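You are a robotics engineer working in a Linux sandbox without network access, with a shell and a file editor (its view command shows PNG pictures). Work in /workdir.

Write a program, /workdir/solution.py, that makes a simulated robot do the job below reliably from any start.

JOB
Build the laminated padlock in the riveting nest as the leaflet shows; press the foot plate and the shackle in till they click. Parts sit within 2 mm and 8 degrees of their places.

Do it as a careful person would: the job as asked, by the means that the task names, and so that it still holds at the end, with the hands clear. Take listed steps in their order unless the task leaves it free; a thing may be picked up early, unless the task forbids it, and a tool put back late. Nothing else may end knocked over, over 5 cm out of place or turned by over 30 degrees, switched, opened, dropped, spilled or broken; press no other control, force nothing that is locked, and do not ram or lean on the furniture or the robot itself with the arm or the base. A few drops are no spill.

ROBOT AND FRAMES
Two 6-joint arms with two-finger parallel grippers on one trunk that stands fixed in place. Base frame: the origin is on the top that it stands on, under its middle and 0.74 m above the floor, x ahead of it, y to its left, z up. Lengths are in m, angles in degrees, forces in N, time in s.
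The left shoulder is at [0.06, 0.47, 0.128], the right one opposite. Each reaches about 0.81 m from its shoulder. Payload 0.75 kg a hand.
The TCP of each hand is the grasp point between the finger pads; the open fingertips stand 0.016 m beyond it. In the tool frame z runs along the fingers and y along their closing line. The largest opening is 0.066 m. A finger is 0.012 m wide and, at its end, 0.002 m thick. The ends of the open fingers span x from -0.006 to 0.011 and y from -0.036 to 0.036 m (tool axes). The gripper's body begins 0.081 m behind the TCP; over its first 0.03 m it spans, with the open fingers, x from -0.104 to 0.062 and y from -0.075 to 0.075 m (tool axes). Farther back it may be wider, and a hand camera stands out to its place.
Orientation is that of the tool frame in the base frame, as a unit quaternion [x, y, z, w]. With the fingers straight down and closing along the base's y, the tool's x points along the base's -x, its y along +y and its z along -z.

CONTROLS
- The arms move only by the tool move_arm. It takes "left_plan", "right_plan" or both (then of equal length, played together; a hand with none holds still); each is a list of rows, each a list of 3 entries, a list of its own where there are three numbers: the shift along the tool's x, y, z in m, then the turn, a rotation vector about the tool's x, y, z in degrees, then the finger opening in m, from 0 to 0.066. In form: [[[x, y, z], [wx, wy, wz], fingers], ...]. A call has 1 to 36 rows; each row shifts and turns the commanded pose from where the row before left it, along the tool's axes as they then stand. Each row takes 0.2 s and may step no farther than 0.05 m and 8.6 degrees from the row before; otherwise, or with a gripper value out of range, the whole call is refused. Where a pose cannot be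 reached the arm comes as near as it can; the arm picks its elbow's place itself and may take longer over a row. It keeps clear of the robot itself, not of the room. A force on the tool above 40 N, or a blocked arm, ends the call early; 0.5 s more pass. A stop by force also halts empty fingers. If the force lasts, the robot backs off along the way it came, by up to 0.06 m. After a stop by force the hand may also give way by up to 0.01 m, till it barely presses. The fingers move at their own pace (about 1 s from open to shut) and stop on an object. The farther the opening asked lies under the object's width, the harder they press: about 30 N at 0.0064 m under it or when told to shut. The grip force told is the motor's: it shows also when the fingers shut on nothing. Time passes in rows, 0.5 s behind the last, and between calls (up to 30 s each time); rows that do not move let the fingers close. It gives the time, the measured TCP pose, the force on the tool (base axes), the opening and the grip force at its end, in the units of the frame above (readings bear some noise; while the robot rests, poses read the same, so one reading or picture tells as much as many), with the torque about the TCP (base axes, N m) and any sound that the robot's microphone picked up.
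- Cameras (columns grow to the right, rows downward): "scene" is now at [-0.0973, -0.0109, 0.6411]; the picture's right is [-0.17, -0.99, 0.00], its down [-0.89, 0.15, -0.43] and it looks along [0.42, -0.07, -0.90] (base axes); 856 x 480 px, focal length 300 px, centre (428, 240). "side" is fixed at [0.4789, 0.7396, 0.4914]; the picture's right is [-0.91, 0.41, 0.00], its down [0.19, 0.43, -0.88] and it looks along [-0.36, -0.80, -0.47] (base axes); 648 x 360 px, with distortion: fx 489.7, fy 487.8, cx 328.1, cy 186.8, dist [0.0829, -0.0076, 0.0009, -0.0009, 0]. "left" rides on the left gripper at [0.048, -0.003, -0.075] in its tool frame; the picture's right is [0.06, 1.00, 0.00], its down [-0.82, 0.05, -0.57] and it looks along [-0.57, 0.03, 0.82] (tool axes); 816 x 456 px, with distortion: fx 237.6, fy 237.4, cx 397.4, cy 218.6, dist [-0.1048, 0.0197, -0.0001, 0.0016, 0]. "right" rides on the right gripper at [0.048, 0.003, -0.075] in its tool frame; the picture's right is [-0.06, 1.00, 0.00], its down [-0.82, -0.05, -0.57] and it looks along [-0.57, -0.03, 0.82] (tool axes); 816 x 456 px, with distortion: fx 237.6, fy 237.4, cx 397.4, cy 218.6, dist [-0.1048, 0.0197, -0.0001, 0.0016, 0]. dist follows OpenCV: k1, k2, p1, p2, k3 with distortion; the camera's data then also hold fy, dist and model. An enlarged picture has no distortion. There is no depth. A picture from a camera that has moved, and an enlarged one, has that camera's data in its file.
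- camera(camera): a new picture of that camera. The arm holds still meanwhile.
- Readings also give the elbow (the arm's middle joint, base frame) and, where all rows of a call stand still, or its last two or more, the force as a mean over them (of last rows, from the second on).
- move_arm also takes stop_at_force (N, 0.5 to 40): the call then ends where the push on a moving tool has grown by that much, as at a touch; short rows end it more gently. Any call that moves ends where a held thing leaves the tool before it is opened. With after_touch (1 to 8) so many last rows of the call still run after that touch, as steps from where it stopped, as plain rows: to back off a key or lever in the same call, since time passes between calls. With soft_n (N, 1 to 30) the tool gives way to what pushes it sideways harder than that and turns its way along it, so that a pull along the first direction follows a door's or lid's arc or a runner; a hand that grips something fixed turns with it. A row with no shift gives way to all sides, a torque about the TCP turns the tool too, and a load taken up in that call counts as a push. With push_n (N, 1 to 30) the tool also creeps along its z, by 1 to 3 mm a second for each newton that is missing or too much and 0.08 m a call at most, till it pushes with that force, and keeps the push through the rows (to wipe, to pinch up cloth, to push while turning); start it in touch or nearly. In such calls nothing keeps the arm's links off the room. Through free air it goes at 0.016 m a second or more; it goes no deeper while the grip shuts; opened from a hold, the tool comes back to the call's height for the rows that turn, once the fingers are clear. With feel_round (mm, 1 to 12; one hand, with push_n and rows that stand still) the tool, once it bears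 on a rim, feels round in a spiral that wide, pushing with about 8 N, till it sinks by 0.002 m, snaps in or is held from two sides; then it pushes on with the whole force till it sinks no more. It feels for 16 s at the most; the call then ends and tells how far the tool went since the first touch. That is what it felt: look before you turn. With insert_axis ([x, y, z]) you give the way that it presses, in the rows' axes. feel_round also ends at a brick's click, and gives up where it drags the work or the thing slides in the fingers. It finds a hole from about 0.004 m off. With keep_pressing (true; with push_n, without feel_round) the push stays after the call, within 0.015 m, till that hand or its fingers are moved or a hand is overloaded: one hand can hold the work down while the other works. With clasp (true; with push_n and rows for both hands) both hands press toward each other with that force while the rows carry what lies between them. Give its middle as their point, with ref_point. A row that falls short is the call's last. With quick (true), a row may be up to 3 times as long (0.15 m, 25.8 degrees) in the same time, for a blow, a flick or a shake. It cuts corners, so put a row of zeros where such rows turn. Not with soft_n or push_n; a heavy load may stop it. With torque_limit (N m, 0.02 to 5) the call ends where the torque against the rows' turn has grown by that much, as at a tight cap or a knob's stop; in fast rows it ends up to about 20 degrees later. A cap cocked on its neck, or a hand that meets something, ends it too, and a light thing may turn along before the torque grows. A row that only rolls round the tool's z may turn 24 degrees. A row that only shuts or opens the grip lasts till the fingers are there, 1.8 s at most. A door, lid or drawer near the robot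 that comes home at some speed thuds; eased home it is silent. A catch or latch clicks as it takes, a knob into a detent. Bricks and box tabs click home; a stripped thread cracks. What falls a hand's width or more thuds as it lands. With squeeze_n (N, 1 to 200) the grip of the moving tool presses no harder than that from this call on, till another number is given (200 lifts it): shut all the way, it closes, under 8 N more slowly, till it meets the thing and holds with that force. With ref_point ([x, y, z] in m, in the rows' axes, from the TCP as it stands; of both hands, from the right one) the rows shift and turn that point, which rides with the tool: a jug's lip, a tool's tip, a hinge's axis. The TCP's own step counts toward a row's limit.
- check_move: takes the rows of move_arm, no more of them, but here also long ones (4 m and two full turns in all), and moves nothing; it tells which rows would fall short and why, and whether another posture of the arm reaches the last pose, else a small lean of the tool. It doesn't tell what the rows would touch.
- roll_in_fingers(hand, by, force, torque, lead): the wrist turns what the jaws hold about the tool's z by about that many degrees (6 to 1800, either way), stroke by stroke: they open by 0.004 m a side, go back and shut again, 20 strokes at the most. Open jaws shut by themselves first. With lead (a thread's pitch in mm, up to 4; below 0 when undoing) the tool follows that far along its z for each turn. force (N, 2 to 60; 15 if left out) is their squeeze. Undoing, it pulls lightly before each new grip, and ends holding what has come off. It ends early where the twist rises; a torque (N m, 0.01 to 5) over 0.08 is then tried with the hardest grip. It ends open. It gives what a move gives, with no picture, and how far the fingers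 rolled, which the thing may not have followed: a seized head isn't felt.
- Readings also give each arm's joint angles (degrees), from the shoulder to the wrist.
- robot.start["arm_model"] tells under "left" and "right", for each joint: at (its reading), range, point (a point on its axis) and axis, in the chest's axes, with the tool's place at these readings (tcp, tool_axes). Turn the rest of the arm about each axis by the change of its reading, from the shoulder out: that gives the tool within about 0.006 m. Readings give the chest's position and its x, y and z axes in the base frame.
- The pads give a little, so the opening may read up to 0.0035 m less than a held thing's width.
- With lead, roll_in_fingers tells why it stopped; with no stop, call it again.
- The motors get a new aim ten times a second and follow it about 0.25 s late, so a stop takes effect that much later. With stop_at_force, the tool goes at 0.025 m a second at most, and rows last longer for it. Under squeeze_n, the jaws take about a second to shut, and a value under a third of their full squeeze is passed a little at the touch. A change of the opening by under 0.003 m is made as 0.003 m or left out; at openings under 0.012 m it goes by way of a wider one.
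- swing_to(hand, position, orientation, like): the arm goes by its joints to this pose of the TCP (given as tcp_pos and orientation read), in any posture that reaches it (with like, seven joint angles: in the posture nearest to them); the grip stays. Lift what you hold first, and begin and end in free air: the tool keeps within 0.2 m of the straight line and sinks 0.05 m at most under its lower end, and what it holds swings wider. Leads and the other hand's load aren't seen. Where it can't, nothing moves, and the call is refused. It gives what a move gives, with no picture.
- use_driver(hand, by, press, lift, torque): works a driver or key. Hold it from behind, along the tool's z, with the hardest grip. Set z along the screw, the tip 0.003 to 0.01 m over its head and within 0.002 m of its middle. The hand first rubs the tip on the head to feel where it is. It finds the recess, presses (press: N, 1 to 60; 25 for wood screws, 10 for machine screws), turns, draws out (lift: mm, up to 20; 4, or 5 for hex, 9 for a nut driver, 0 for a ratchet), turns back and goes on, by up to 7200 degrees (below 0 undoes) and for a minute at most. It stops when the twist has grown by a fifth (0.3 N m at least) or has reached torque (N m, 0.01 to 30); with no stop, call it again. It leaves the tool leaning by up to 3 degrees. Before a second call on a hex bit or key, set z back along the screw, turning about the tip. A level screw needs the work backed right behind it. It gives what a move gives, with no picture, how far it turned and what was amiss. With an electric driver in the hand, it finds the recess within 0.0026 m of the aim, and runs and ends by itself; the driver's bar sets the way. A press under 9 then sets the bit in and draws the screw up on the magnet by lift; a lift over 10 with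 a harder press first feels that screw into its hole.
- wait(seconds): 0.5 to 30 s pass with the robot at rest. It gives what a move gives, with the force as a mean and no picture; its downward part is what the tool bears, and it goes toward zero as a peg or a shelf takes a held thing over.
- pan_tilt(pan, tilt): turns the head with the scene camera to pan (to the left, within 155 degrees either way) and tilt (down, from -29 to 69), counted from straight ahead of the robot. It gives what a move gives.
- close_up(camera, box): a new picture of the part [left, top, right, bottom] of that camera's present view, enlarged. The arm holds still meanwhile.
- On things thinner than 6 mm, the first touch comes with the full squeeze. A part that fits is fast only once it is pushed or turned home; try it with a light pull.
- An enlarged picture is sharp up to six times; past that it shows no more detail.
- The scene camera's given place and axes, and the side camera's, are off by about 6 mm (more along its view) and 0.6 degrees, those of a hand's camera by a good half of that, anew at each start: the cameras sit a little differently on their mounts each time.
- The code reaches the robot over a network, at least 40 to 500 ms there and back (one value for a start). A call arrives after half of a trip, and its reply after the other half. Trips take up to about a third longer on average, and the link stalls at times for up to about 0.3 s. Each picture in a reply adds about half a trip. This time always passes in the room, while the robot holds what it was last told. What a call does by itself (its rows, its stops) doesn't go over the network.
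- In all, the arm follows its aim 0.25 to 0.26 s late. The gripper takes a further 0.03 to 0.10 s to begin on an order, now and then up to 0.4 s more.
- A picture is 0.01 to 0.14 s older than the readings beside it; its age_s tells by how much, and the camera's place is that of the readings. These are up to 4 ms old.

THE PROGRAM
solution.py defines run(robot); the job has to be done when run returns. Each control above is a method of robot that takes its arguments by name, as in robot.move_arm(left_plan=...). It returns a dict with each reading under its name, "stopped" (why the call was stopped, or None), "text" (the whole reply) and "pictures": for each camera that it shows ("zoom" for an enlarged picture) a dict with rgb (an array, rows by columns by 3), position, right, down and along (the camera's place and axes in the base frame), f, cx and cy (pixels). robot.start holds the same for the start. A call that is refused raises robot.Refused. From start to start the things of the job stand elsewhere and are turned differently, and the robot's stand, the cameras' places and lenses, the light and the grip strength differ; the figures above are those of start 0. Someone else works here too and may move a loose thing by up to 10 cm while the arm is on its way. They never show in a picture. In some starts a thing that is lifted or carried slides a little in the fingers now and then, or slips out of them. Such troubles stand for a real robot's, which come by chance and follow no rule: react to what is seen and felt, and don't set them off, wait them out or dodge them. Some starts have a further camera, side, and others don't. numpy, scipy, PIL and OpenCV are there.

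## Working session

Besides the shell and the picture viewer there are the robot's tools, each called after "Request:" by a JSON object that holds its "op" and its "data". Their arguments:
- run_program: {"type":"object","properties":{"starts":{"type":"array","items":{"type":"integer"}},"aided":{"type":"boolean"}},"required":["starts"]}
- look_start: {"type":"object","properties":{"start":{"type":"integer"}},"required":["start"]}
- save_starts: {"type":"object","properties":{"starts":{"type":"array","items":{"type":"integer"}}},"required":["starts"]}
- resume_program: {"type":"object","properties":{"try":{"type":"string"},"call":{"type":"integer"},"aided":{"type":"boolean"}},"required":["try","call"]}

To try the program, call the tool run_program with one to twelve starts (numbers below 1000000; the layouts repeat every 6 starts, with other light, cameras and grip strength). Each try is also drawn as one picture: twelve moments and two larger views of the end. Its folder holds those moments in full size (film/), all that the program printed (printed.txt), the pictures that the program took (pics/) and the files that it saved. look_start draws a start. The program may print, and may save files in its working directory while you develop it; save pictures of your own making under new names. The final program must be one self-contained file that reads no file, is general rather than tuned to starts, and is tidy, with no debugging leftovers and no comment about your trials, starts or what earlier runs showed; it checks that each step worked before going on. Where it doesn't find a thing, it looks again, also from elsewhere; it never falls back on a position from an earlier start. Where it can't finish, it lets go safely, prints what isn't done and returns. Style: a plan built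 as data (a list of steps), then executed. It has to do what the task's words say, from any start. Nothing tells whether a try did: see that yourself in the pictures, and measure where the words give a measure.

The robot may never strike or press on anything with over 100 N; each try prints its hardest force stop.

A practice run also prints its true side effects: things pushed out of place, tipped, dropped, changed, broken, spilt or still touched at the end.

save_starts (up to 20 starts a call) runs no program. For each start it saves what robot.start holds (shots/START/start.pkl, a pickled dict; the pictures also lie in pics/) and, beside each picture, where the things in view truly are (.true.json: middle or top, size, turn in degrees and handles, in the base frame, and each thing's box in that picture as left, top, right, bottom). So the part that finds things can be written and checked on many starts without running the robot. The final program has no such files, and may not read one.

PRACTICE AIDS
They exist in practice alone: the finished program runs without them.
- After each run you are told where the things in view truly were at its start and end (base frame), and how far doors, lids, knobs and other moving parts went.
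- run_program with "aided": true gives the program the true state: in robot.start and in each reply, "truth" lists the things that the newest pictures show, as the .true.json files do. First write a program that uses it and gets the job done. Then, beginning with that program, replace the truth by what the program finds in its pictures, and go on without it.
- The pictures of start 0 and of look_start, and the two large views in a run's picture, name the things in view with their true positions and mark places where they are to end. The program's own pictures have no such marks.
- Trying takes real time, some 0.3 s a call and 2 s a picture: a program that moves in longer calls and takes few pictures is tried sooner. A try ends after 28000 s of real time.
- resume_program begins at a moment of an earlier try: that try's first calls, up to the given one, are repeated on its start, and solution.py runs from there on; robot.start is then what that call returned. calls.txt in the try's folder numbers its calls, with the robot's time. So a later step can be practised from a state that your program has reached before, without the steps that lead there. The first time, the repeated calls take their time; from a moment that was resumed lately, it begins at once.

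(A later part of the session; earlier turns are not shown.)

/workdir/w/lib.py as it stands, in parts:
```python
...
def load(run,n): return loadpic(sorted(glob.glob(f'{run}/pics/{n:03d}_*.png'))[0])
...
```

```bash
cd /workdir && cat w/dev.py w/p0.py; ls w runs
```

```text
# ---- development hooks
import pickle, time
LOG=[]
np.set_printoptions(precision=2,suppress=True,linewidth=200)
_call=Link.call
NP=[0]
def call(self,control,**kw):
    r=_call(self,control,**kw)
    if r['pictures']: NP[0]+=1
    LOG.append(dict(t='call',control=control,kw={k:v for k,v in kw.items() if not k.endswith('_plan')},npic=NP[0],r={k:v for k,v in r.items() if k not in('pictures','text') and (k!='truth' or r['pictures'])},text=r['text'] if r['stopped'] or 'sound' in r['text'] or len(kw)>1 and control=='move_arm' else None))
    if r['stopped']: print('STOPPED',ncalls(),r['stopped'])
    if r.get('heard'): print('HEARD',ncalls(),r['heard'])
    return r
Link.call=call
def ncalls(): return sum(l['t']=='call' for l in LOG)
_go=Arm.go
def go(self,angles,free=True):
    q0=self.angles();lead=self.lead.copy()
    _go(self,angles,free)
    LOG.append(dict(t='move',arm=self.name,q0=q0,goal=angles,q=self.angles(),aim=self.aim.copy(),lead=lead,free=free,miss=twist(inverse(self.pose(angles))@self.pose()),n=ncalls()))
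Arm.go=go
def note(t,**kw): LOG.append(dict(t=t,npic=NP[0],n=ncalls(),**kw))
def save(robot): pickle.dump(dict(log=LOG,start={k:v for k,v in robot.start.items() if k!='pictures'},lens={c:{k:v for k,v in p.items() if k!='rgb'} for c,p in robot.start['pictures'].items()}),open('log.pkl','wb'))
def truth_parts(things):
    out=[]
    for t in things:
        k=t['name'].replace('padlock ','').replace('riveted ','').replace('locking ','')
        if k in SHAPES:
            c=np.array(t['centre'])*1000
            out.append((k,upright(c[0],c[1],t['foot_top_z'][0]*1000,t['yaw'])))
    return out
# ---- prototype
SAFE=125
def level(P,z=None): return upright(P[0,3],P[1,3],P[2,3] if z is None else z,yaw_of(P))
def turned(P,yaw):
    return P@upright(yaw=180) if abs(wrap(yaw_of(P)-yaw))>90 else P
def sight(arm,kind,guess,spread,reach=0,turn=0,solids=(),tries=24,tag=''):
    S=SHAPES[kind]
    view,camera=arm.look(carry(guess,S.box(reach+4)))
    sol=[carry(inverse(camera),s) for s in list(solids)+arm.finger_solids()]
    near=inverse(camera)@guess
    if reach: near=view.search(S,near,reach,np.arange(-turn,turn+1,3),1.0 if S.size[0]>30 else 0.6,sol)[0].pose
    m=view.fit(S,near,spread,sol,tries)
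    note('sight',arm=arm.name,kind=kind,guess=inverse(camera)@guess,near=near,pose=m.pose,score=m.score,sol=sol,camera=camera,hand=arm.pose(),q=arm.angles(),spread=spread,tag=tag,w=arm.width())
    print('  %d %s %s %.2f'%(ncalls(),tag,kind,m.score),twist(inverse(guess)@camera@m.pose))
    return Match(camera@m.pose,m.score)
def travel(arm,goal):
    here=arm.pose()
    top=max(SAFE,goal[2,3])
    if here[2,3]<top-10: arm.move(level(here,top))
    way=[np.array([max(P[0,3],130),P[1,3]]) for P in(here,goal)]
    if min(here[0,3],goal[0,3])<90 and np.linalg.norm(gap(here,goal)[:2])>60:
        mid=(way[0]+way[1])/2
        arm.go(np.r_[arm.solve(upright(*mid,top,180))[:5],(arm.angles()[5]+arm.solve(goal)[5])/2])
    arm.move(level(goal,top))
def park(arm): travel(arm,upright(300,470*arm.side,200,180))
def calibrate(arm,nest):
    S=fingers(arm.width());view,_=arm.look(carry(arm.pose(),corners((-15,-45,-5),(10,45,20))))
    m=max([view.search(S,inverse(arm.mount)@upright(z=z),9,[0],0.5)[0] for z in range(-8,9,2)],key=lambda m:m.score)
    m=view.fit(S,m.pose,(2,2,2,.7,.7,.7),tries=12);arm.mount=inverse(m.pose);print('fingers',arm.name,'%.2f'%m.score)
    N=turned(nest,90*arm.side)
    for k,(x,y,z,yaw,tilt) in enumerate([(30,20,135,0,0),(40,25,110,55,0),(40,-5,110,-55,0),(15,5,70,0,0)]):
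        G=upright(nest[0,3]+x,nest[1,3]+y*arm.side,z,yaw_of(N)+yaw*arm.side)
        travel(arm,G) if k==0 else arm.move(G)
        m=sight(arm,'nest',N,(5,5,8,4,4,4) if k==0 else (3,3,3,2,2,2),28 if k<3 else 8,12 if k<3 else 3,tries=40,tag='cal')
        if m.score>0.5: arm.learn(m.pose,N,(.5,.5,.5,.3,.3,.3))
    print('err',arm.error)
GRASP={'bumper':(0,6.5,37),'foot plate':(0,0.7,32),'bore plate':(0,0.3,32),'latch plate':(0,0.3,32),'shackle plate':(0,0.3,32),'core':(0,9.5,19),'cam':(0,5.5,10),'dog':(0,5.5,14),'shackle':(0,58,9.5)}
def choose_yaw(arm,P):
    bearing=arm.chain.polar(P)[0]
    P=turned(P,bearing+180)
    far=carry(P,(-104,0,0))
    if far[0]<-40 and carry(P,(104,0,0))[0]>far[0]: P=P@upright(yaw=180)
    return P
def pick(arm,kind,P,grasp=None,width=None,squeeze=200):
    x,z,w=GRASP[kind];G=upright(x,0,z) if grasp is None else grasp;w=width or w
    big=SHAPES[kind].size[0]>60
    P=choose_yaw(arm,P@level(G,0))@inverse(level(G,0))
    if arm.opening<WIDE: arm.grip(WIDE)
    travel(arm,P@level(G,0)@upright(x=10))
    m=sight(arm,kind,P,(3,3,3,1.5,1.5,3) if big else (2,2,1.5,.7,.7,3),22,9,tag='far')
    if big and m.score>0.6: arm.learn(m.pose,level(m.pose,P[2,3]),(50,50,.6,.4,.4,50));m.pose=arm.pose()@arm.sightings[-1][1]
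    Q=level(m.pose,P[2,3])
    arm.move(Q@level(G,max(SHAPES[kind].size[2]+12,25)))
    m=sight(arm,kind,Q,(2,2,2,1,1,2) if big else (1.5,1.5,1,.6,.6,2),4,3,tag='near')
    if big and m.score>0.6: arm.learn(m.pose,level(m.pose,P[2,3]),(50,50,.4,.3,.3,50));m.pose=arm.pose()@arm.sightings[-1][1]
    Q=level(m.pose)
    arm.grip(min(w+20,WIDE))
    ok=arm.land(Q@G,(.6,.6,.5),3);print('  landed',ok,twist(inverse(Q@G)@arm.pose()))
    arm.rest()
    arm.grip(0,squeeze_n=squeeze);print('  gripped %.1f %.1f'%(arm.width(),arm.link.state[arm.name+'_grip_force']),twist(inverse(Q@G)@arm.pose()))
    held=inverse(arm.pose())@Q;held[1,3]=-G[1,3] if grasp is None else held[1,3]
    return held
def in_hand(arm,kind,held,tag='held'):
    m=sight(arm,kind,arm.pose()@held,(1.5,.5,1.5,1.5,1.5,1.5),tag=tag)
    return inverse(arm.pose())@m.pose
def truth_of(link):
    return [(t['name'],np.round(np.array(t['centre'])*1000),t['yaw'],t['tilt']) for t in link.state.get('truth',[]) if np.hypot(t['centre'][0]-NEST[0][0,3]/1000,t['centre'][1]-NEST[0][1,3]/1000)<0.04]
NEST=[None]
def setup(robot):
    link=Link(robot);A={h:Arm(link,h) for h in('left','right')}
    A['left'].side,A['right'].side=1,-1
    parts=truth_parts(robot.start['truth'])
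    b=[p for k,p in parts if k=='bumper'][0]
    nest=upright(195,-4,0,90) if b[1,3]<0 else upright(143,50,0,90) if abs(b[0,3]-120)<15 else upright(104,5,0,90)
    NEST[0]=nest
    return dict(link=link,A=A,parts=parts,nest=nest)
def keep(W,name):
    robot,W['link'].robot=W['link'].robot,None
    st=W['link'].state;pics=st.pop('pictures',None)
    pickle.dump(dict(link=W['link'].__dict__,A={h:{k:(v.__dict__ if k=='chain' else v) for k,v in a.__dict__.items() if k!='link'} for h,a in W['A'].items()},rest={k:v for k,v in W.items() if k not in('link','A')},n=BASE[0]+ncalls()),open('state_%s.pkl'%name,'wb'))
    W['link'].robot=robot;print('KEPT',name,'call',BASE[0]+ncalls())
BASE=[0]
def restore(robot,path):
    d=pickle.load(open(path,'rb'));link=Link.__new__(Link);link.__dict__=d['link'];link.robot=robot;A={}
    for h,x in d['A'].items():
        a=A[h]=Arm.__new__(Arm);a.__dict__=x;c=Chain.__new__(Chain);c.__dict__=x['chain'];a.chain=c;a.link=link
    BASE[0]=d['n'];NEST[0]=d['rest']['nest']
    print('restored; clock',link.state['clock'],robot.start['clock'])
    return dict(d['rest'],link=link,A=A)
def take(W,kind,**kw):
    i=min([i for i,(k,_) in enumerate(W['parts']) if k==kind],key=lambda i:abs(W['parts'][i][1][1,3]));P=W['parts'].pop(i)[1]
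    arm=W['A']['left' if P[1,3]>30 else 'right']
    for a in W['A'].values():
        if a is not arm and abs(a.pose()[1,3])<400: park(a)
    return arm,P
def sink(arm,mm):
    q=arm.angles();rate=-arm.chain.pose_and_rates(q)[1][2,1];q[1]+=mm/rate
    s=np.zeros(6);s[1]=np.sign(mm);arm.swing(arm.aim_for(q,s))
def hover(arm,G,mm):
    q=arm.solve(G);q[1]+=mm/arm.chain.pose_and_rates(q)[1][2,1];return arm.pose(q)
def rel(arm,B,held): return twist(inverse(B)@arm.pose()@held)
def enter(arm,B,rimz,held,within,depth=4,tries=6,gapz=1.5):
    for k in range(tries):
        G=B@upright(z=rimz)@inverse(held)
        ok=arm.land(hover(arm,G,gapz),(within,within,.8),4);a=rel(arm,B,held)
        sink(arm,gapz+depth);b=rel(arm,B,held);print('  enter',ncalls(),ok,a,b)
        if b[2]<rimz-1.5: return True
    return False
def release(arm,w):
    arm.rest();arm.grip(w)


def wiggle(arm,press,radius,turns=2,start=0.3):
    q=arm.angles();R=arm.chain.pose_and_rates(q)[1];q[1]+=press/-R[2,1];aims=[]
    n=6*turns
    for k in range(n+1):
        a=k*np.pi/3;r=radius*(start+(1-start)*k/n)*(k<n)
        s=np.array([np.cos(a),1,0,0,np.sin(a),np.cos(a*1.5)])*[k<n,1,0,0,k<n,k<n]
        aims.append(arm.aim_for(q+s*r*np.array([1/8.1,0,0,0,1/3.75,0.4]),s))
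    arm.play(aims)
def find_nest(arm,N,kind,held,top):
    return sight(arm,'nest',N,(1.5,1.5,1.5,.5,.5,1),solids=[carry(arm.pose()@held,SHAPES[kind].box(.5)),carry(N@upright(z=14),corners((-35,-19,0),(35,19,max(12,top-14))))],tag='target').pose
def put_plate(W,kind,z,G=None,w=None):
    arm,P=take(W,kind);N=turned(W['nest'],90*arm.side)
    held=pick(arm,kind,P,G,w);G=np.eye(4) if G is None else G
    travel(arm,N@level(G,0));arm.move(N@upright(z=72)@inverse(held))
    held=in_hand(arm,kind,held);print('held',twist(held@G))
    F=find_nest(arm,N,kind,held,z)
    enter(arm,F,60,held,.7,5)
    low=max(z+0.5,27)
    arm.move(F@upright(z=low)@inverse(held),False);print('  ',low,rel(arm,F,held))
    for r in(1,2,3):
        if rel(arm,F,held)[2]<low+1.3: break
        wiggle(arm,2,r);print('  wiggled',r,rel(arm,F,held))
    release(arm,66)
    arm.move(F@level(G,66))
    sight(arm,kind,F@upright(z=z),(1,1,4,2,2,1),tag='placed')
    print([t[1][2] for t in truth_of(W['link'])])
runs:
002_start3
003_start0
004_start0
005_start0
005_start6
006_start0
007_start0
008_start1
009_start1
010_start0
011_start0
012_start0
013_start0
014_start0
014_start2
014_start3
014_start7
015_start0
016_start0
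017_start0
018_start0
019_start0
020_start0
021_start0
022_start0
023_start0
024_start0
025_start0

w:
a.png
a1.py
a2.py
a3.py
a4.py
a5.py
a6.py
a7.py
a8.py
a9.py
b.png
cal.pkl
dev.py
devlib.py
e1.py
e10.py
e11.py
e12.py
e13.py
e14.py
e15.py
e16.py
e17.py
e18.py
e19.py
e2.py
e20.py
e3.py
e4.py
e5.py
e6.py
e7.py
e8.py
jt.py
kin.py
lib.py
m.png
mont.py
ov.py
p.png
p0.py
par.py
plot.py
sc.png
t1.py
t10.py
t11.py
t12.py
t13.py
t14.py
t15.py
t2.py
t3.py
t4.py
t5.py
t6.py
t7.py
t8.py
t9.py
vis0.py
```

View /workdir/start0/pics/000_scene.png

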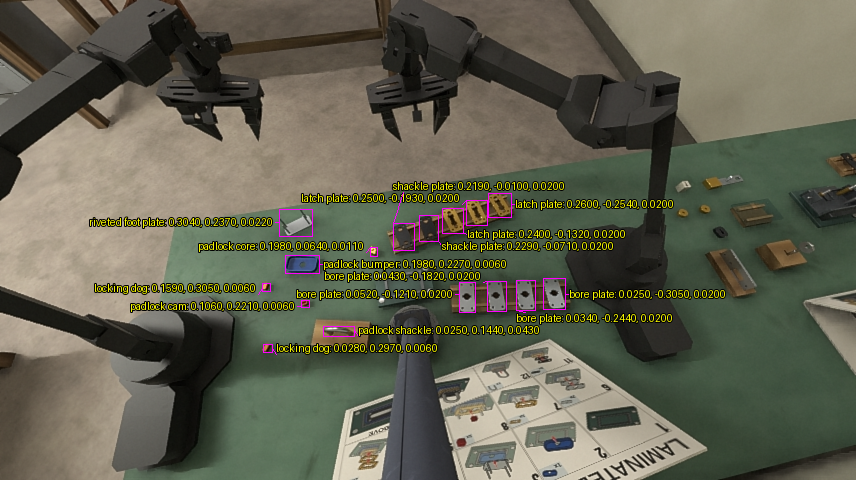

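```bash
cd /workdir && cat w/lib.py w/ov.py w/mont.py w/e20.py w/e19.py; cat runs/025_start0/printed.txt | cut -c1-200 | head -120; ls runs/025_start0 runs/025_start0/pics | head -80
```

```text
import sys,glob,json,pickle,os
sys.path.insert(0,'/workdir/w')
from mont import mont
from plot import plot
for f in sorted(glob.glob('/workdir/src/[a-e]_*.py')): exec(compile(open(f).read(),f,'exec'))
np.set_printoptions(precision=2,suppress=True,linewidth=200)
def loadpic(f):
    d=json.load(open(f[:-4]+'.json'));d['rgb']=cv2.imread(f)[:,:,::-1].copy();v=View(d)
    v.cam=from_axes(np.c_[d['right'],d['down'],d['along']],np.array(d['position'])*1000);v.file=f
    return v
def load(run,n): return loadpic(sorted(glob.glob(f'{run}/pics/{n:03d}_*.png'))[0])
def draw(v,shape,pose,im=None,col=(0,0,255),solids=(),up=1):
    if im is None: im=cv2.resize(v.rgb[:,:,::-1].copy(),None,fx=up,fy=up,interpolation=cv2.INTER_CUBIC)
    P=carry(pose,shape.seen_from(inverse(pose)[:3,3])[0]);P=P[~hidden(P,np.zeros(3),solids)]
    for u in (v.pixels(P)+.5)*up-.5: cv2.circle(im,(int(round(u[0]*16)),int(round(u[1]*16))),14,col,-1,cv2.LINE_AA,4)
    return im
def crop(v,im,shape,pose,size=400,up=1):
    u=v.pixels(carry(pose,shape.box(2)))*up;c=(u.min(0)+u.max(0))/2;h=(u.max(0)-u.min(0)).max()/2
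    M=np.array([[size/2/h,0,size/2-c[0]*size/2/h],[0,size/2/h,size/2-c[1]*size/2/h]])
    return cv2.warpAffine(im,M,(size,size),flags=cv2.INTER_AREA if h>size/2 else cv2.INTER_LINEAR)
def label(im,t):
    cv2.putText(im,t,(4,16),0,0.5,(0,255,255),1);return im
def getlog(run):
    d=pickle.load(open(run+'/log.pkl','rb'));d['files']=[f for f in sorted(glob.glob(run+'/pics/*.png'),key=lambda f:int(f.split('/')[-1].split('_')[0])) if '/000_' not in f]
    class R: start=dict(d['start'],pictures={c:dict(p,rgb=np.zeros((456,816,3))) for c,p in d['lens'].items()})
    d['link']=Link(R);d['arms']={h:Arm(d['link'],h) for h in('left','right')}
    return d
def picof(d,l): return loadpic(d['files'][l['npic']-1])
# usage: ov.py run [full] cols size sel...   sel = call numbers or tags or kinds
from lib import *
run=sys.argv[1];a=sys.argv[2:];full=a[0]=='full';a=a[full:];cols,size=int(a[0]),int(a[1]);sel=a[2:]
d=pickle.load(open(run+'/log.pkl','rb'));files=[f for f in sorted(glob.glob(run+'/pics/*.png'),key=lambda f:int(f.split('/')[-1].split('_')[0])) if '/000_' not in f]
npic=max(l.get('npic',0) for l in d['log']);files=files[len(files)-npic:]
ims=[]
for l in d['log']:
    if l['t']=='sight' and (not sel or str(l['n']) in sel or l['tag'] in sel or l['kind'] in sel):
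        v=loadpic(files[l['npic']-1]);S=SHAPES[l['kind']]
        if full: im=cv2.resize(draw(v,S,l['pose'],solids=l['sol']),None,fx=size/v.rgb.shape[1],fy=size/v.rgb.shape[1],interpolation=cv2.INTER_AREA)
        else: im=crop(v,draw(v,S,l['pose'],up=2,solids=l['sol']),S,l['pose'],size,2)
        ims.append(label(im,'%d %s %s %.2f'%(l['n'],l['tag'],l['kind'],l['score'])))
mont(ims,'w/m.png',cols)
import sys,cv2,numpy as np,glob
def mont(files,out,cols=2,scale=1.0):
    ims=[]
    for f in files:
        im=cv2.imread(f) if isinstance(f,str) else f
        if scale!=1: im=cv2.resize(im,None,fx=scale,fy=scale,interpolation=cv2.INTER_AREA)
        if isinstance(f,str): cv2.putText(im,f.split('/')[-1][:-4],(4,16),0,0.55,(0,255,255),1)
        ims.append(im)
    H=max(i.shape[0] for i in ims);W=max(i.shape[1] for i in ims)
    rows=(len(ims)+cols-1)//cols
    o=np.zeros((H*rows,W*cols,3),np.uint8)
    for k,im in enumerate(ims): o[k//cols*H:k//cols*H+im.shape[0],k%cols*W:k%cols*W+im.shape[1]]=im
    cv2.imwrite(out,o)
if __name__=='__main__':
    d=sys.argv[1]; cols=int(sys.argv[2]); sc=float(sys.argv[3])
    mont([sorted(glob.glob(f'{d}/pics/{int(n):03d}_*.png'))[0] for n in sys.argv[4:]],'/workdir/w/m.png',cols,sc)
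def seat(arm,T,held,low):
    arm.move(T@upright(z=low)@inverse(held),False);print('  seat',rel(arm,T,held))
def run(robot):
    W=restore(robot,'/workdir/runs/024_start0/state_doghold.pkl');A=W['A'];B,held=W['B'],W['held'];arm=A['left']
    try:
        T=B@upright(x=10.4)
        enter(arm,T,4,held,.45);release(arm,26);arm.move(T@upright(z=30));arm.grip(66)
        sight(arm,'dog',T,(1,1,3,1,1,2),tag='placed')
        arm,P=take(W,'dog');held=pick(arm,'dog',P,upright(2,0,5.5))
        T=B@upright(x=-10.4)
        travel(arm,T);arm.move(T@upright(z=16)@inverse(held))
        held=in_hand(arm,'dog',held);print('held',twist(held))
        B=sight(arm,'latch plate',B,(.5,.5,.5,.3,.3,.5),solids=[carry(arm.pose()@held,SHAPES['dog'].box(.5)),carry(B,corners((-6.5,-7.5,0),(15,7.5,11.5)))],tag='target').pose
        T=B@upright(x=-10.4)
        enter(arm,T,4,held,.45);release(arm,26);arm.move(T@upright(2,0,30));arm.grip(66)
        sight(arm,'dog',T,(1,1,3,1,1,2),tag='placed')
        keep(W,'dogs')
        put_plate(W,'latch plate',40.5);put_plate(W,'latch plate',44.5)
        put_plate(W,'shackle plate',48.5);put_plate(W,'shackle plate',52.5)
        keep(W,'plates')
        arm,P=take(W,'shackle');N=turned(W['nest'],90*arm.side)
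        held=pick(arm,'shackle',P,upright(0,0,62))
        print(twist(held))
        arm.move(arm.pose()@upright(z=30),False);arm.move(level(arm.pose(),150))
        travel(arm,N@upright(z=150))
        held=in_hand(arm,'shackle',held);print('held',twist(held))
        sight(arm,'shackle plate',N@upright(z=52.5),(1,1,2,.5,.5,1),tag='target')
        W['held']=held
        keep(W,'shhold')
    finally: save(robot)
def run(robot):
    W=restore(robot,'/workdir/runs/023_start0/state_camhold.pkl');A=W['A'];B,held=W['B'],W['held'];arm=A['left']
    try:
        enter(arm,B,4,held,.35,gapz=2.5)
        release(arm,25);arm.move(B@upright(z=30));arm.grip(66)
        arm.move(B@upright(10,0,12))
        B=level(sight(arm,'latch plate',B,(1,1,2,1,1,1),tag='target').pose)
        sight(arm,'cam',B,(1,1,3,1,1,2),tag='placed')
        keep(W,'cam')
        arm,P=take(W,'dog');held=pick(arm,'dog',P)
        T=B@upright(x=10.4)
        travel(arm,T);arm.move(T@upright(z=14)@inverse(held))
        held=in_hand(arm,'dog',held);print('held',twist(held))
        B2=sight(arm,'latch plate',B,(.5,.5,.5,.3,.3,.5),solids=[carry(arm.pose()@held,SHAPES['dog'].box(.5)),carry(B,SHAPES['cam'].box(.5))],tag='target').pose
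        W['B'],W['held']=B2,held;T=B2@upright(x=10.4)
        keep(W,'doghold')
        for k,(dx,dy) in enumerate(((0,0),(0,0),(0,0),(.5,.5),(.5,-.5),(0,.7),(.8,0),(0,0),(.5,.5),(.5,-.5),(0,.7))):
            G=T@upright(dx,dy,4)@inverse(held);H=hover(arm,G,1.5)
            ok=arm.land(H,(.35,.35,.7),3);a=rel(arm,T,held)
            sink(arm,4.5);b=rel(arm,T,held);print(ncalls(),'land',dx,dy,a[:3],b[:3])
            if k<4: in_hand(arm,'dog',held)
            if b[2]>2.5 and k<7:
                for r in(1,2,3):
                    wiggle(arm,2,r);b=rel(arm,T,held);print('   wiggle',r,b)
                    if b[2]<2.5: break
            elif b[2]>2.5:
                r=arm.rows([np.zeros(6)]*2,push_n=8,feel_round=3);print('   feel',rel(arm,T,held),r['stopped'],[x for x in r['text'].split('\n') if not x.startswith(('left','right','chest','head'))])
            arm.move(T@upright(z=14)@inverse(held),False)
            if k in(3,6,10): held=in_hand(arm,'dog',held)
    finally: save(robot)
restored; clock 375.5 376.4
  enter 9 False [ 0.17 -0.76  4.46  0.04  0.1  -0.18] [ 0.57 -0.58 -1.02  0.14 -0.3  -0.06]
  14 placed dog 0.80 [ 0.6   0.27 -1.16 -0.17 -0.65 -0.09]
  17 far dog 0.78 [-1.47  2.44 -0.14 -0.   -0.2  -0.11]
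  19 near dog 0.84 [ 0.45 -0.46 -0.4  -0.03 -0.06 -0.01]
  landed True [-0.06  0.38  0.16  0.05 -0.01  0.04]
  gripped 12.9 30.1 [-0.04  0.61 -0.34  0.06 -0.01  0.04]
  28 held dog 0.98 [-0.    0.03 -1.36 -0.06 -0.77  0.02]
held [-1.96 -0.59 -6.53 -0.12 -0.76 -0.01]
  29 target latch plate 0.86 [-0.39  0.39  0.05 -0.   -0.02 -0.16]
  enter 32 True [-0.12  0.27  5.28 -0.19  0.08 -0.16] [-0.46 -0.49  2.44 -0.01  0.07 -0.11]
  37 placed dog 0.76 [ 0.17  0.08 -1.81 -0.08 -0.49 -0.22]
KEPT dogs call 350
  41 far latch plate 0.89 [ 1.02  0.28  0.53  0.03 -0.14 -0.37]
  43 near latch plate 0.89 [-0.21  0.31  0.77  0.02 -0.19  0.05]
  landed True [ 0.37 -0.43  0.01 -0.22 -0.02  0.04]
  gripped 30.8 30.2 [ 0.49 -0.35 -0.39 -0.23 -0.02  0.04]
  52 held latch plate 0.86 [-0.22  0.07 -0.92 -0.34 -0.02 -0.05]
held [-0.71  0.07 -0.83 -0.12  0.01 -0.09]
  53 target nest 0.89 [-0.22  0.09 -0.67 -0.01  0.02  0.04]
  enter 56 True [ 0.28 -0.5  61.3   0.03  0.2   0.21] [ 0.83 -0.13 54.84 -0.06 -0.53  0.07]
   41.0 [-0.52  0.53 46.6   0.06  0.28  0.18]
  wiggled 1 [-0.71  0.56 46.52  0.15  0.2   0.18]
  wiggled 2 [-0.81  0.56 46.72  0.15  0.2   0.18]
  wiggled 3 [-0.79  0.63 46.67  0.31  0.04  0.17]
  64 placed latch plate 0.68 [-0.49 -0.    5.79  1.79 -0.18 -0.05]
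[np.float64(20.0), np.float64(35.0), np.float64(31.0), np.float64(27.0), np.float64(23.0), np.float64(49.0), np.float64(39.0), np.float64(31.0), np.float64(43.0), np.float64(42.0), np.float64(42.0), n
  67 far latch plate 0.90 [ 0.46  0.83  0.5   0.13 -0.15 -0.4 ]
  69 near latch plate 0.89 [ 0.04  0.07  0.36  0.04 -0.23 -0.02]
  landed True [-0.37  0.15  0.09  0.03 -0.03  0.06]
  gripped 30.8 30.0 [-0.11  0.95 -0.09  0.15 -0.05  0.06]
  80 held latch plate 0.87 [ 0.06  0.05 -0.7  -0.24  0.03 -0.06]
held [ 0.17  0.05 -0.91 -0.38  0.07 -0.13]
  81 target nest 0.85 [-0.09 -0.46 -0.15  0.01  0.03  0.08]
  enter 86 True [-0.05  0.3  61.26 -0.08  0.31 -0.04] [ 0.59  0.36 53.91 -0.18 -0.43 -0.01]
   45.0 [-0.67  0.51 49.99 -0.03  0.07 -0.03]
  wiggled 1 [-0.87  0.61 50.09 -0.03  0.06  0.04]
  wiggled 2 [-0.86  0.74 50.11  0.05 -0.02  0.04]
  wiggled 3 [-0.86  1.04 50.01  0.05 -0.02  0.04]
  94 placed latch plate 0.48 [-0.92  0.38  2.1   0.01 -1.2   0.07]
[np.float64(20.0), np.float64(35.0), np.float64(31.0), np.float64(27.0), np.float64(23.0), np.float64(53.0), np.float64(49.0), np.float64(39.0), np.float64(31.0), np.float64(43.0), np.float64(42.0), n
  97 far shackle plate 0.85 [ 1.11 -0.07 -0.45  0.01 -0.26 -0.32]
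  99 near shackle plate 0.80 [-0.26  0.08 -0.17  0.05 -0.2  -0.12]
  landed True [-0.45 -0.23 -0.26 -0.1   0.08 -0.13]
  gripped 30.8 30.1 [-0.63 -0.   -0.65 -0.09  0.19 -0.13]
  108 held shackle plate 0.82 [ 0.81  0.07 -0.41 -0.19  0.17 -0.13]
held [ 1.44  0.08 -0.06 -0.1  -0.02 -0.01]
  109 target nest 0.88 [-0.13 -0.05 -0.06 -0.    0.04  0.07]
  enter 112 True [ 0.46 -0.16 61.13  0.24  0.22  0.26] [-0.15  0.02 57.66  0.24 -0.1   0.1 ]
   49.0 [-0.43  0.05 54.27 -0.1   0.06 -0.02]
  wiggled 1 [-0.59  0.17 54.49 -0.1  -0.11 -0.03]
  wiggled 2 [-0.61  0.43 54.43  0.06 -0.11  0.13]
  wiggled 3 [-0.61  0.44 54.33  0.06 -0.11  0.29]
  120 placed shackle plate 0.45 [-1.27 -0.04 -0.79 -0.2  -1.82  0.3 ]
[np.float64(20.0), np.float64(34.0), np.float64(30.0), np.float64(26.0), np.float64(22.0), np.float64(53.0), np.float64(49.0), np.float64(38.0), np.float64(57.0), np.float64(31.0), np.float64(43.0), n
  123 far shackle plate 0.82 [ 0.53  0.02 -0.64 -0.05 -0.09 -0.39]
  125 near shackle plate 0.77 [ 0.21  0.39  0.03 -0.02 -0.18 -0.  ]
  landed True [ 0.34 -0.18  0.28 -0.01  0.24 -0.  ]
  gripped 30.8 30.1 [ 0.16 -0.16 -0.62 -0.    0.24  0.12]
  134 held shackle plate 0.86 [-0.05  0.09 -0.39 -0.16  0.24  0.06]
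held [-0.21  0.09 -0.07 -0.15  0.   -0.07]
  135 target nest 0.86 [-0.15 -0.07 -0.49  0.    0.05  0.02]
  enter 138 True [ 0.11 -0.18 61.66 -0.05 -0.01  0.33] [-0.37  0.01 58.98  0.02 -0.09  0.26]
  enter 141 True [-0.6  -0.47 61.38  0.19  0.26 -0.23] [-0.62 -0.43 58.96  0.03  0.09 -0.21]
  enter 144 True [-0.18 -0.14 61.22 -0.05  0.32 -0.06] [-0.19 -0.17 58.93 -0.14  0.08 -0.05]
  enter 147 True [ 0.01  0.05 61.78  0.19  0.24  0.1 ] [ 0.42 -0.11 58.95 -0.06 -0.02  0.36]
  enter 150 True [-0.23  0.58 61.74 -0.05  0.15  0.09] [-0.04  0.25 58.84 -0.14 -0.09  0.1 ]
  enter 153 True [ 0.16  0.04 61.41 -0.14  0.24 -0.15] [-0.06 -0.1  59.02 -0.22 -0.   -0.22]
   53.0 [-1.37 -0.35 58.9   0.34  0.41  0.29]
  wiggled 1 [-1.56 -0.31 59.12  0.43  0.33  0.36]
  wiggled 2 [-1.75 -0.18 59.15  0.51  0.25  0.36]
  wiggled 3 [-1.59 -0.04 59.09  0.6   0.01  0.26]
  161 placed shackle plate 0.43 [-0.03  0.78  1.48  0.48 -0.12  0.05]
[np.float64(20.0), np.float64(34.0), np.float64(30.0), np.float64(26.0), np.float64(22.0), np.float64(53.0), np.float64(49.0), np.float64(38.0), np.float64(61.0), np.float64(57.0), np.float64(31.0), n
KEPT plates call 474
  166 far shackle 0.77 [-0.27  1.22 -0.53 -0.02  0.18  0.03]
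  168 near shackle 0.43 [-3.03 -0.29 -0.06  0.1   0.11  0.63]
  landed True [-0.06  0.01 -0.05  0.08  0.06 -0.2 ]
  gripped 9.0 30.1 [-0.14 -0.09 -0.45  0.09  0.05 -0.21]
[  0.2    0.   -61.55  -0.09  -0.05   0.21]
  180 held shackle 0.51 [ 0.99  0.18 -0.18  0.46  0.57  0.49]
held [  1.19   0.19 -61.73   0.38   0.52   0.69]
  181 target shackle plate 0.42 [ 0.18  0.45  2.39 -0.01  0.04 -0.09]
KEPT shhold call 494
runs/025_start0:
calls.txt
film
film.png
log.pkl
pics
printed.txt
solution.py
state_dogs.pkl
state_plates.pkl
state_shhold.pkl

runs/025_start0/pics:
360_zoom.json
360_zoom.png
375_zoom.json
375_zoom.png
378_zoom.json
378_zoom.png
381_zoom.json
381_zoom.png
390_zoom.json
390_zoom.png
391_zoom.json
391_zoom.png
399_zoom.json
399_zoom.png
404_zoom.json
404_zoom.png
406_zoom.json
406_zoom.png
415_zoom.json
415_zoom.png
416_zoom.json
416_zoom.png
428_zoom.json
428_zoom.png
431_zoom.json
431_zoom.png
433_zoom.json
433_zoom.png
445_zoom.json
445_zoom.png
446_zoom.json
446_zoom.png
460_zoom.json
460_zoom.png
463_zoom.json
463_zoom.png
465_zoom.json
465_zoom.png
474_zoom.json
474_zoom.png
475_zoom.json
475_zoom.png
487_zoom.json
487_zoom.png
490_zoom.json
490_zoom.png
492_zoom.json
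492_zoom.png
502_zoom.json
502_zoom.png
503_zoom.json
503_zoom.png
530_zoom.json
530_zoom.png
535_zoom.json
535_zoom.png
537_zoom.json
537_zoom.png
550_zoom.json
550_zoom.png
551_zoom.json
551_zoom.png
```

```bash
cd /workdir && python3 w/mont.py runs/025_start0 2 1.0 399 415 416 428 && python3 -c "
import cv2;print(cv2.imread('/workdir/w/m.png').shape)"
```

```text
(906, 1632, 3)
```

View /workdir/w/m.png

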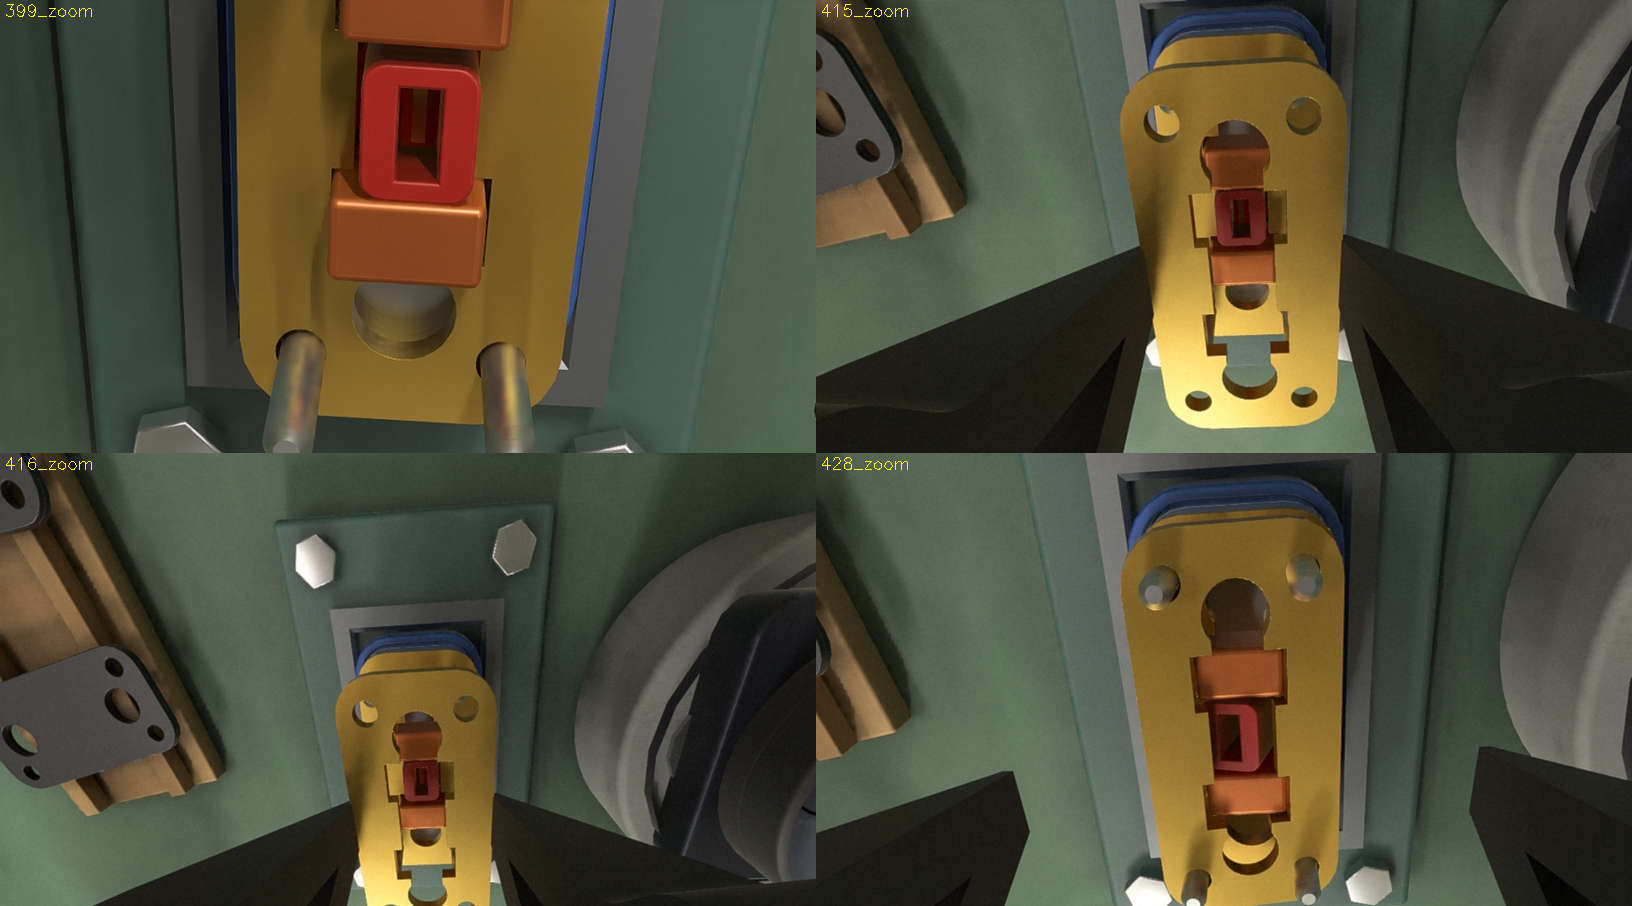

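```bash
cd /workdir && python3 -c "
import cv2,numpy as np
a=cv2.imread('runs/025_start0/pics/428_zoom.png')[150:410,330:530];b=cv2.imread('runs/025_start0/pics/399_zoom.png')[0:325,290:540]
c=cv2.imread('runs/025_start0/pics/360_zoom.png')[0:390,260:560]
cv2.imwrite('w/m.png',np.hstack([cv2.resize(x,(500,650),interpolation=cv2.INTER_CUBIC) for x in(c,b,a)]))
"; python3 - <<'E'
import pickle,numpy as np
d=pickle.load(open('/workdir/runs/025_start0/log.pkl','rb'))
for i,l in enumerate([l for l in d['log'] if l['t']=='call']):
    if i+1 in (14,29,37,53,64,81,94) and 'truth' in l['r']:
        print(i+1,[(t['name'][-9:],t['centre'],t['yaw'],t['tilt']) for t in l['r']['truth'] if abs(t['centre'][0]-.105)<.03 and abs(t['centre'][1])<.03 and t['centre'][2]>.029 and 'bore' not in t['name']])
E
```

```text
14 [('tch plate', [0.106, 0.006, 0.039], -90.0, 0), ('lock core', [0.106, 0.005, 0.031], 90.0, 0), ('dlock cam', [0.106, 0.005, 0.042], 90.0, 0), ('cking dog', [0.106, 0.017, 0.042], 90.0, 0), ('oot plate', [0.105, 0.005, 0.038], 90.0, 0)]
29 [('tch plate', [0.106, 0.006, 0.039], -90.0, 0), ('lock core', [0.106, 0.005, 0.031], 90.0, 0), ('dlock cam', [0.106, 0.005, 0.042], 90.0, 0), ('cking dog', [0.105, -0.004, 0.057], 90.0, 0), ('cking dog', [0.106, 0.017, 0.042], 90.0, 0), ('oot plate', [0.105, 0.005, 0.038], 90.0, 0)]
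37 [('tch plate', [0.105, 0.006, 0.039], -90.0, 0), ('lock core', [0.106, 0.006, 0.031], 90.0, 0), ('dlock cam', [0.106, 0.005, 0.042], 90.0, 0), ('cking dog', [0.105, -0.005, 0.042], 90.0, 0), ('cking dog', [0.106, 0.016, 0.042], 90.0, 0), ('oot plate', [0.105, 0.005, 0.038], 90.0, 0)]
53 [('tch plate', [0.105, 0.005, 0.073], -90.0, 0), ('tch plate', [0.105, 0.006, 0.039], -90.0, 0), ('lock core', [0.106, 0.006, 0.031], 90.0, 0), ('dlock cam', [0.106, 0.005, 0.042], 90.0, 0), ('cking dog', [0.105, -0.005, 0.042], 90.0, 0), ('cking dog', [0.106, 0.016, 0.042], 90.0, 0), ('oot plate', [0.105, 0.005, 0.038], 90.0, 0)]
64 [('tch plate', [0.105, 0.006, 0.049], -90.0, 7), ('tch plate', [0.105, 0.005, 0.039], -90.0, 0), ('lock core', [0.105, 0.005, 0.031], 90.0, 0), ('dlock cam', [0.106, 0.005, 0.043], 90.0, 16), ('cking dog', [0.105, -0.005, 0.042], 90.0, 0), ('cking dog', [0.105, 0.016, 0.042], 90.0, 0), ('oot plate', [0.105, 0.005, 0.038], 90.0, 0)]
81 [('tch plate', [0.106, 0.005, 0.071], -90.0, 0), ('tch plate', [0.105, 0.006, 0.049], -90.0, 7), ('tch plate', [0.105, 0.005, 0.039], -90.0, 0), ('lock core', [0.105, 0.005, 0.031], 90.0, 0), ('dlock cam', [0.106, 0.005, 0.043], 90.0, 16), ('cking dog', [0.105, -0.005, 0.042], 90.0, 0), ('cking dog', [0.105, 0.016, 0.042], 90.0, 0), ('oot plate', [0.105, 0.005, 0.038], 90.0, 0)]
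94 [('tch plate', [0.105, 0.006, 0.053], -90.0, 8), ('tch plate', [0.105, 0.005, 0.049], -90.0, 8), ('tch plate', [0.105, 0.005, 0.039], -90.0, 0), ('lock core', [0.105, 0.005, 0.031], 90.0, 0), ('dlock cam', [0.106, 0.005, 0.043], 90.0, 18), ('cking dog', [0.105, -0.005, 0.042], 90.0, 0), ('cking dog', [0.105, 0.016, 0.042], 90.0, 0), ('oot plate', [0.105, 0.005, 0.038], 90.0, 0)]
```

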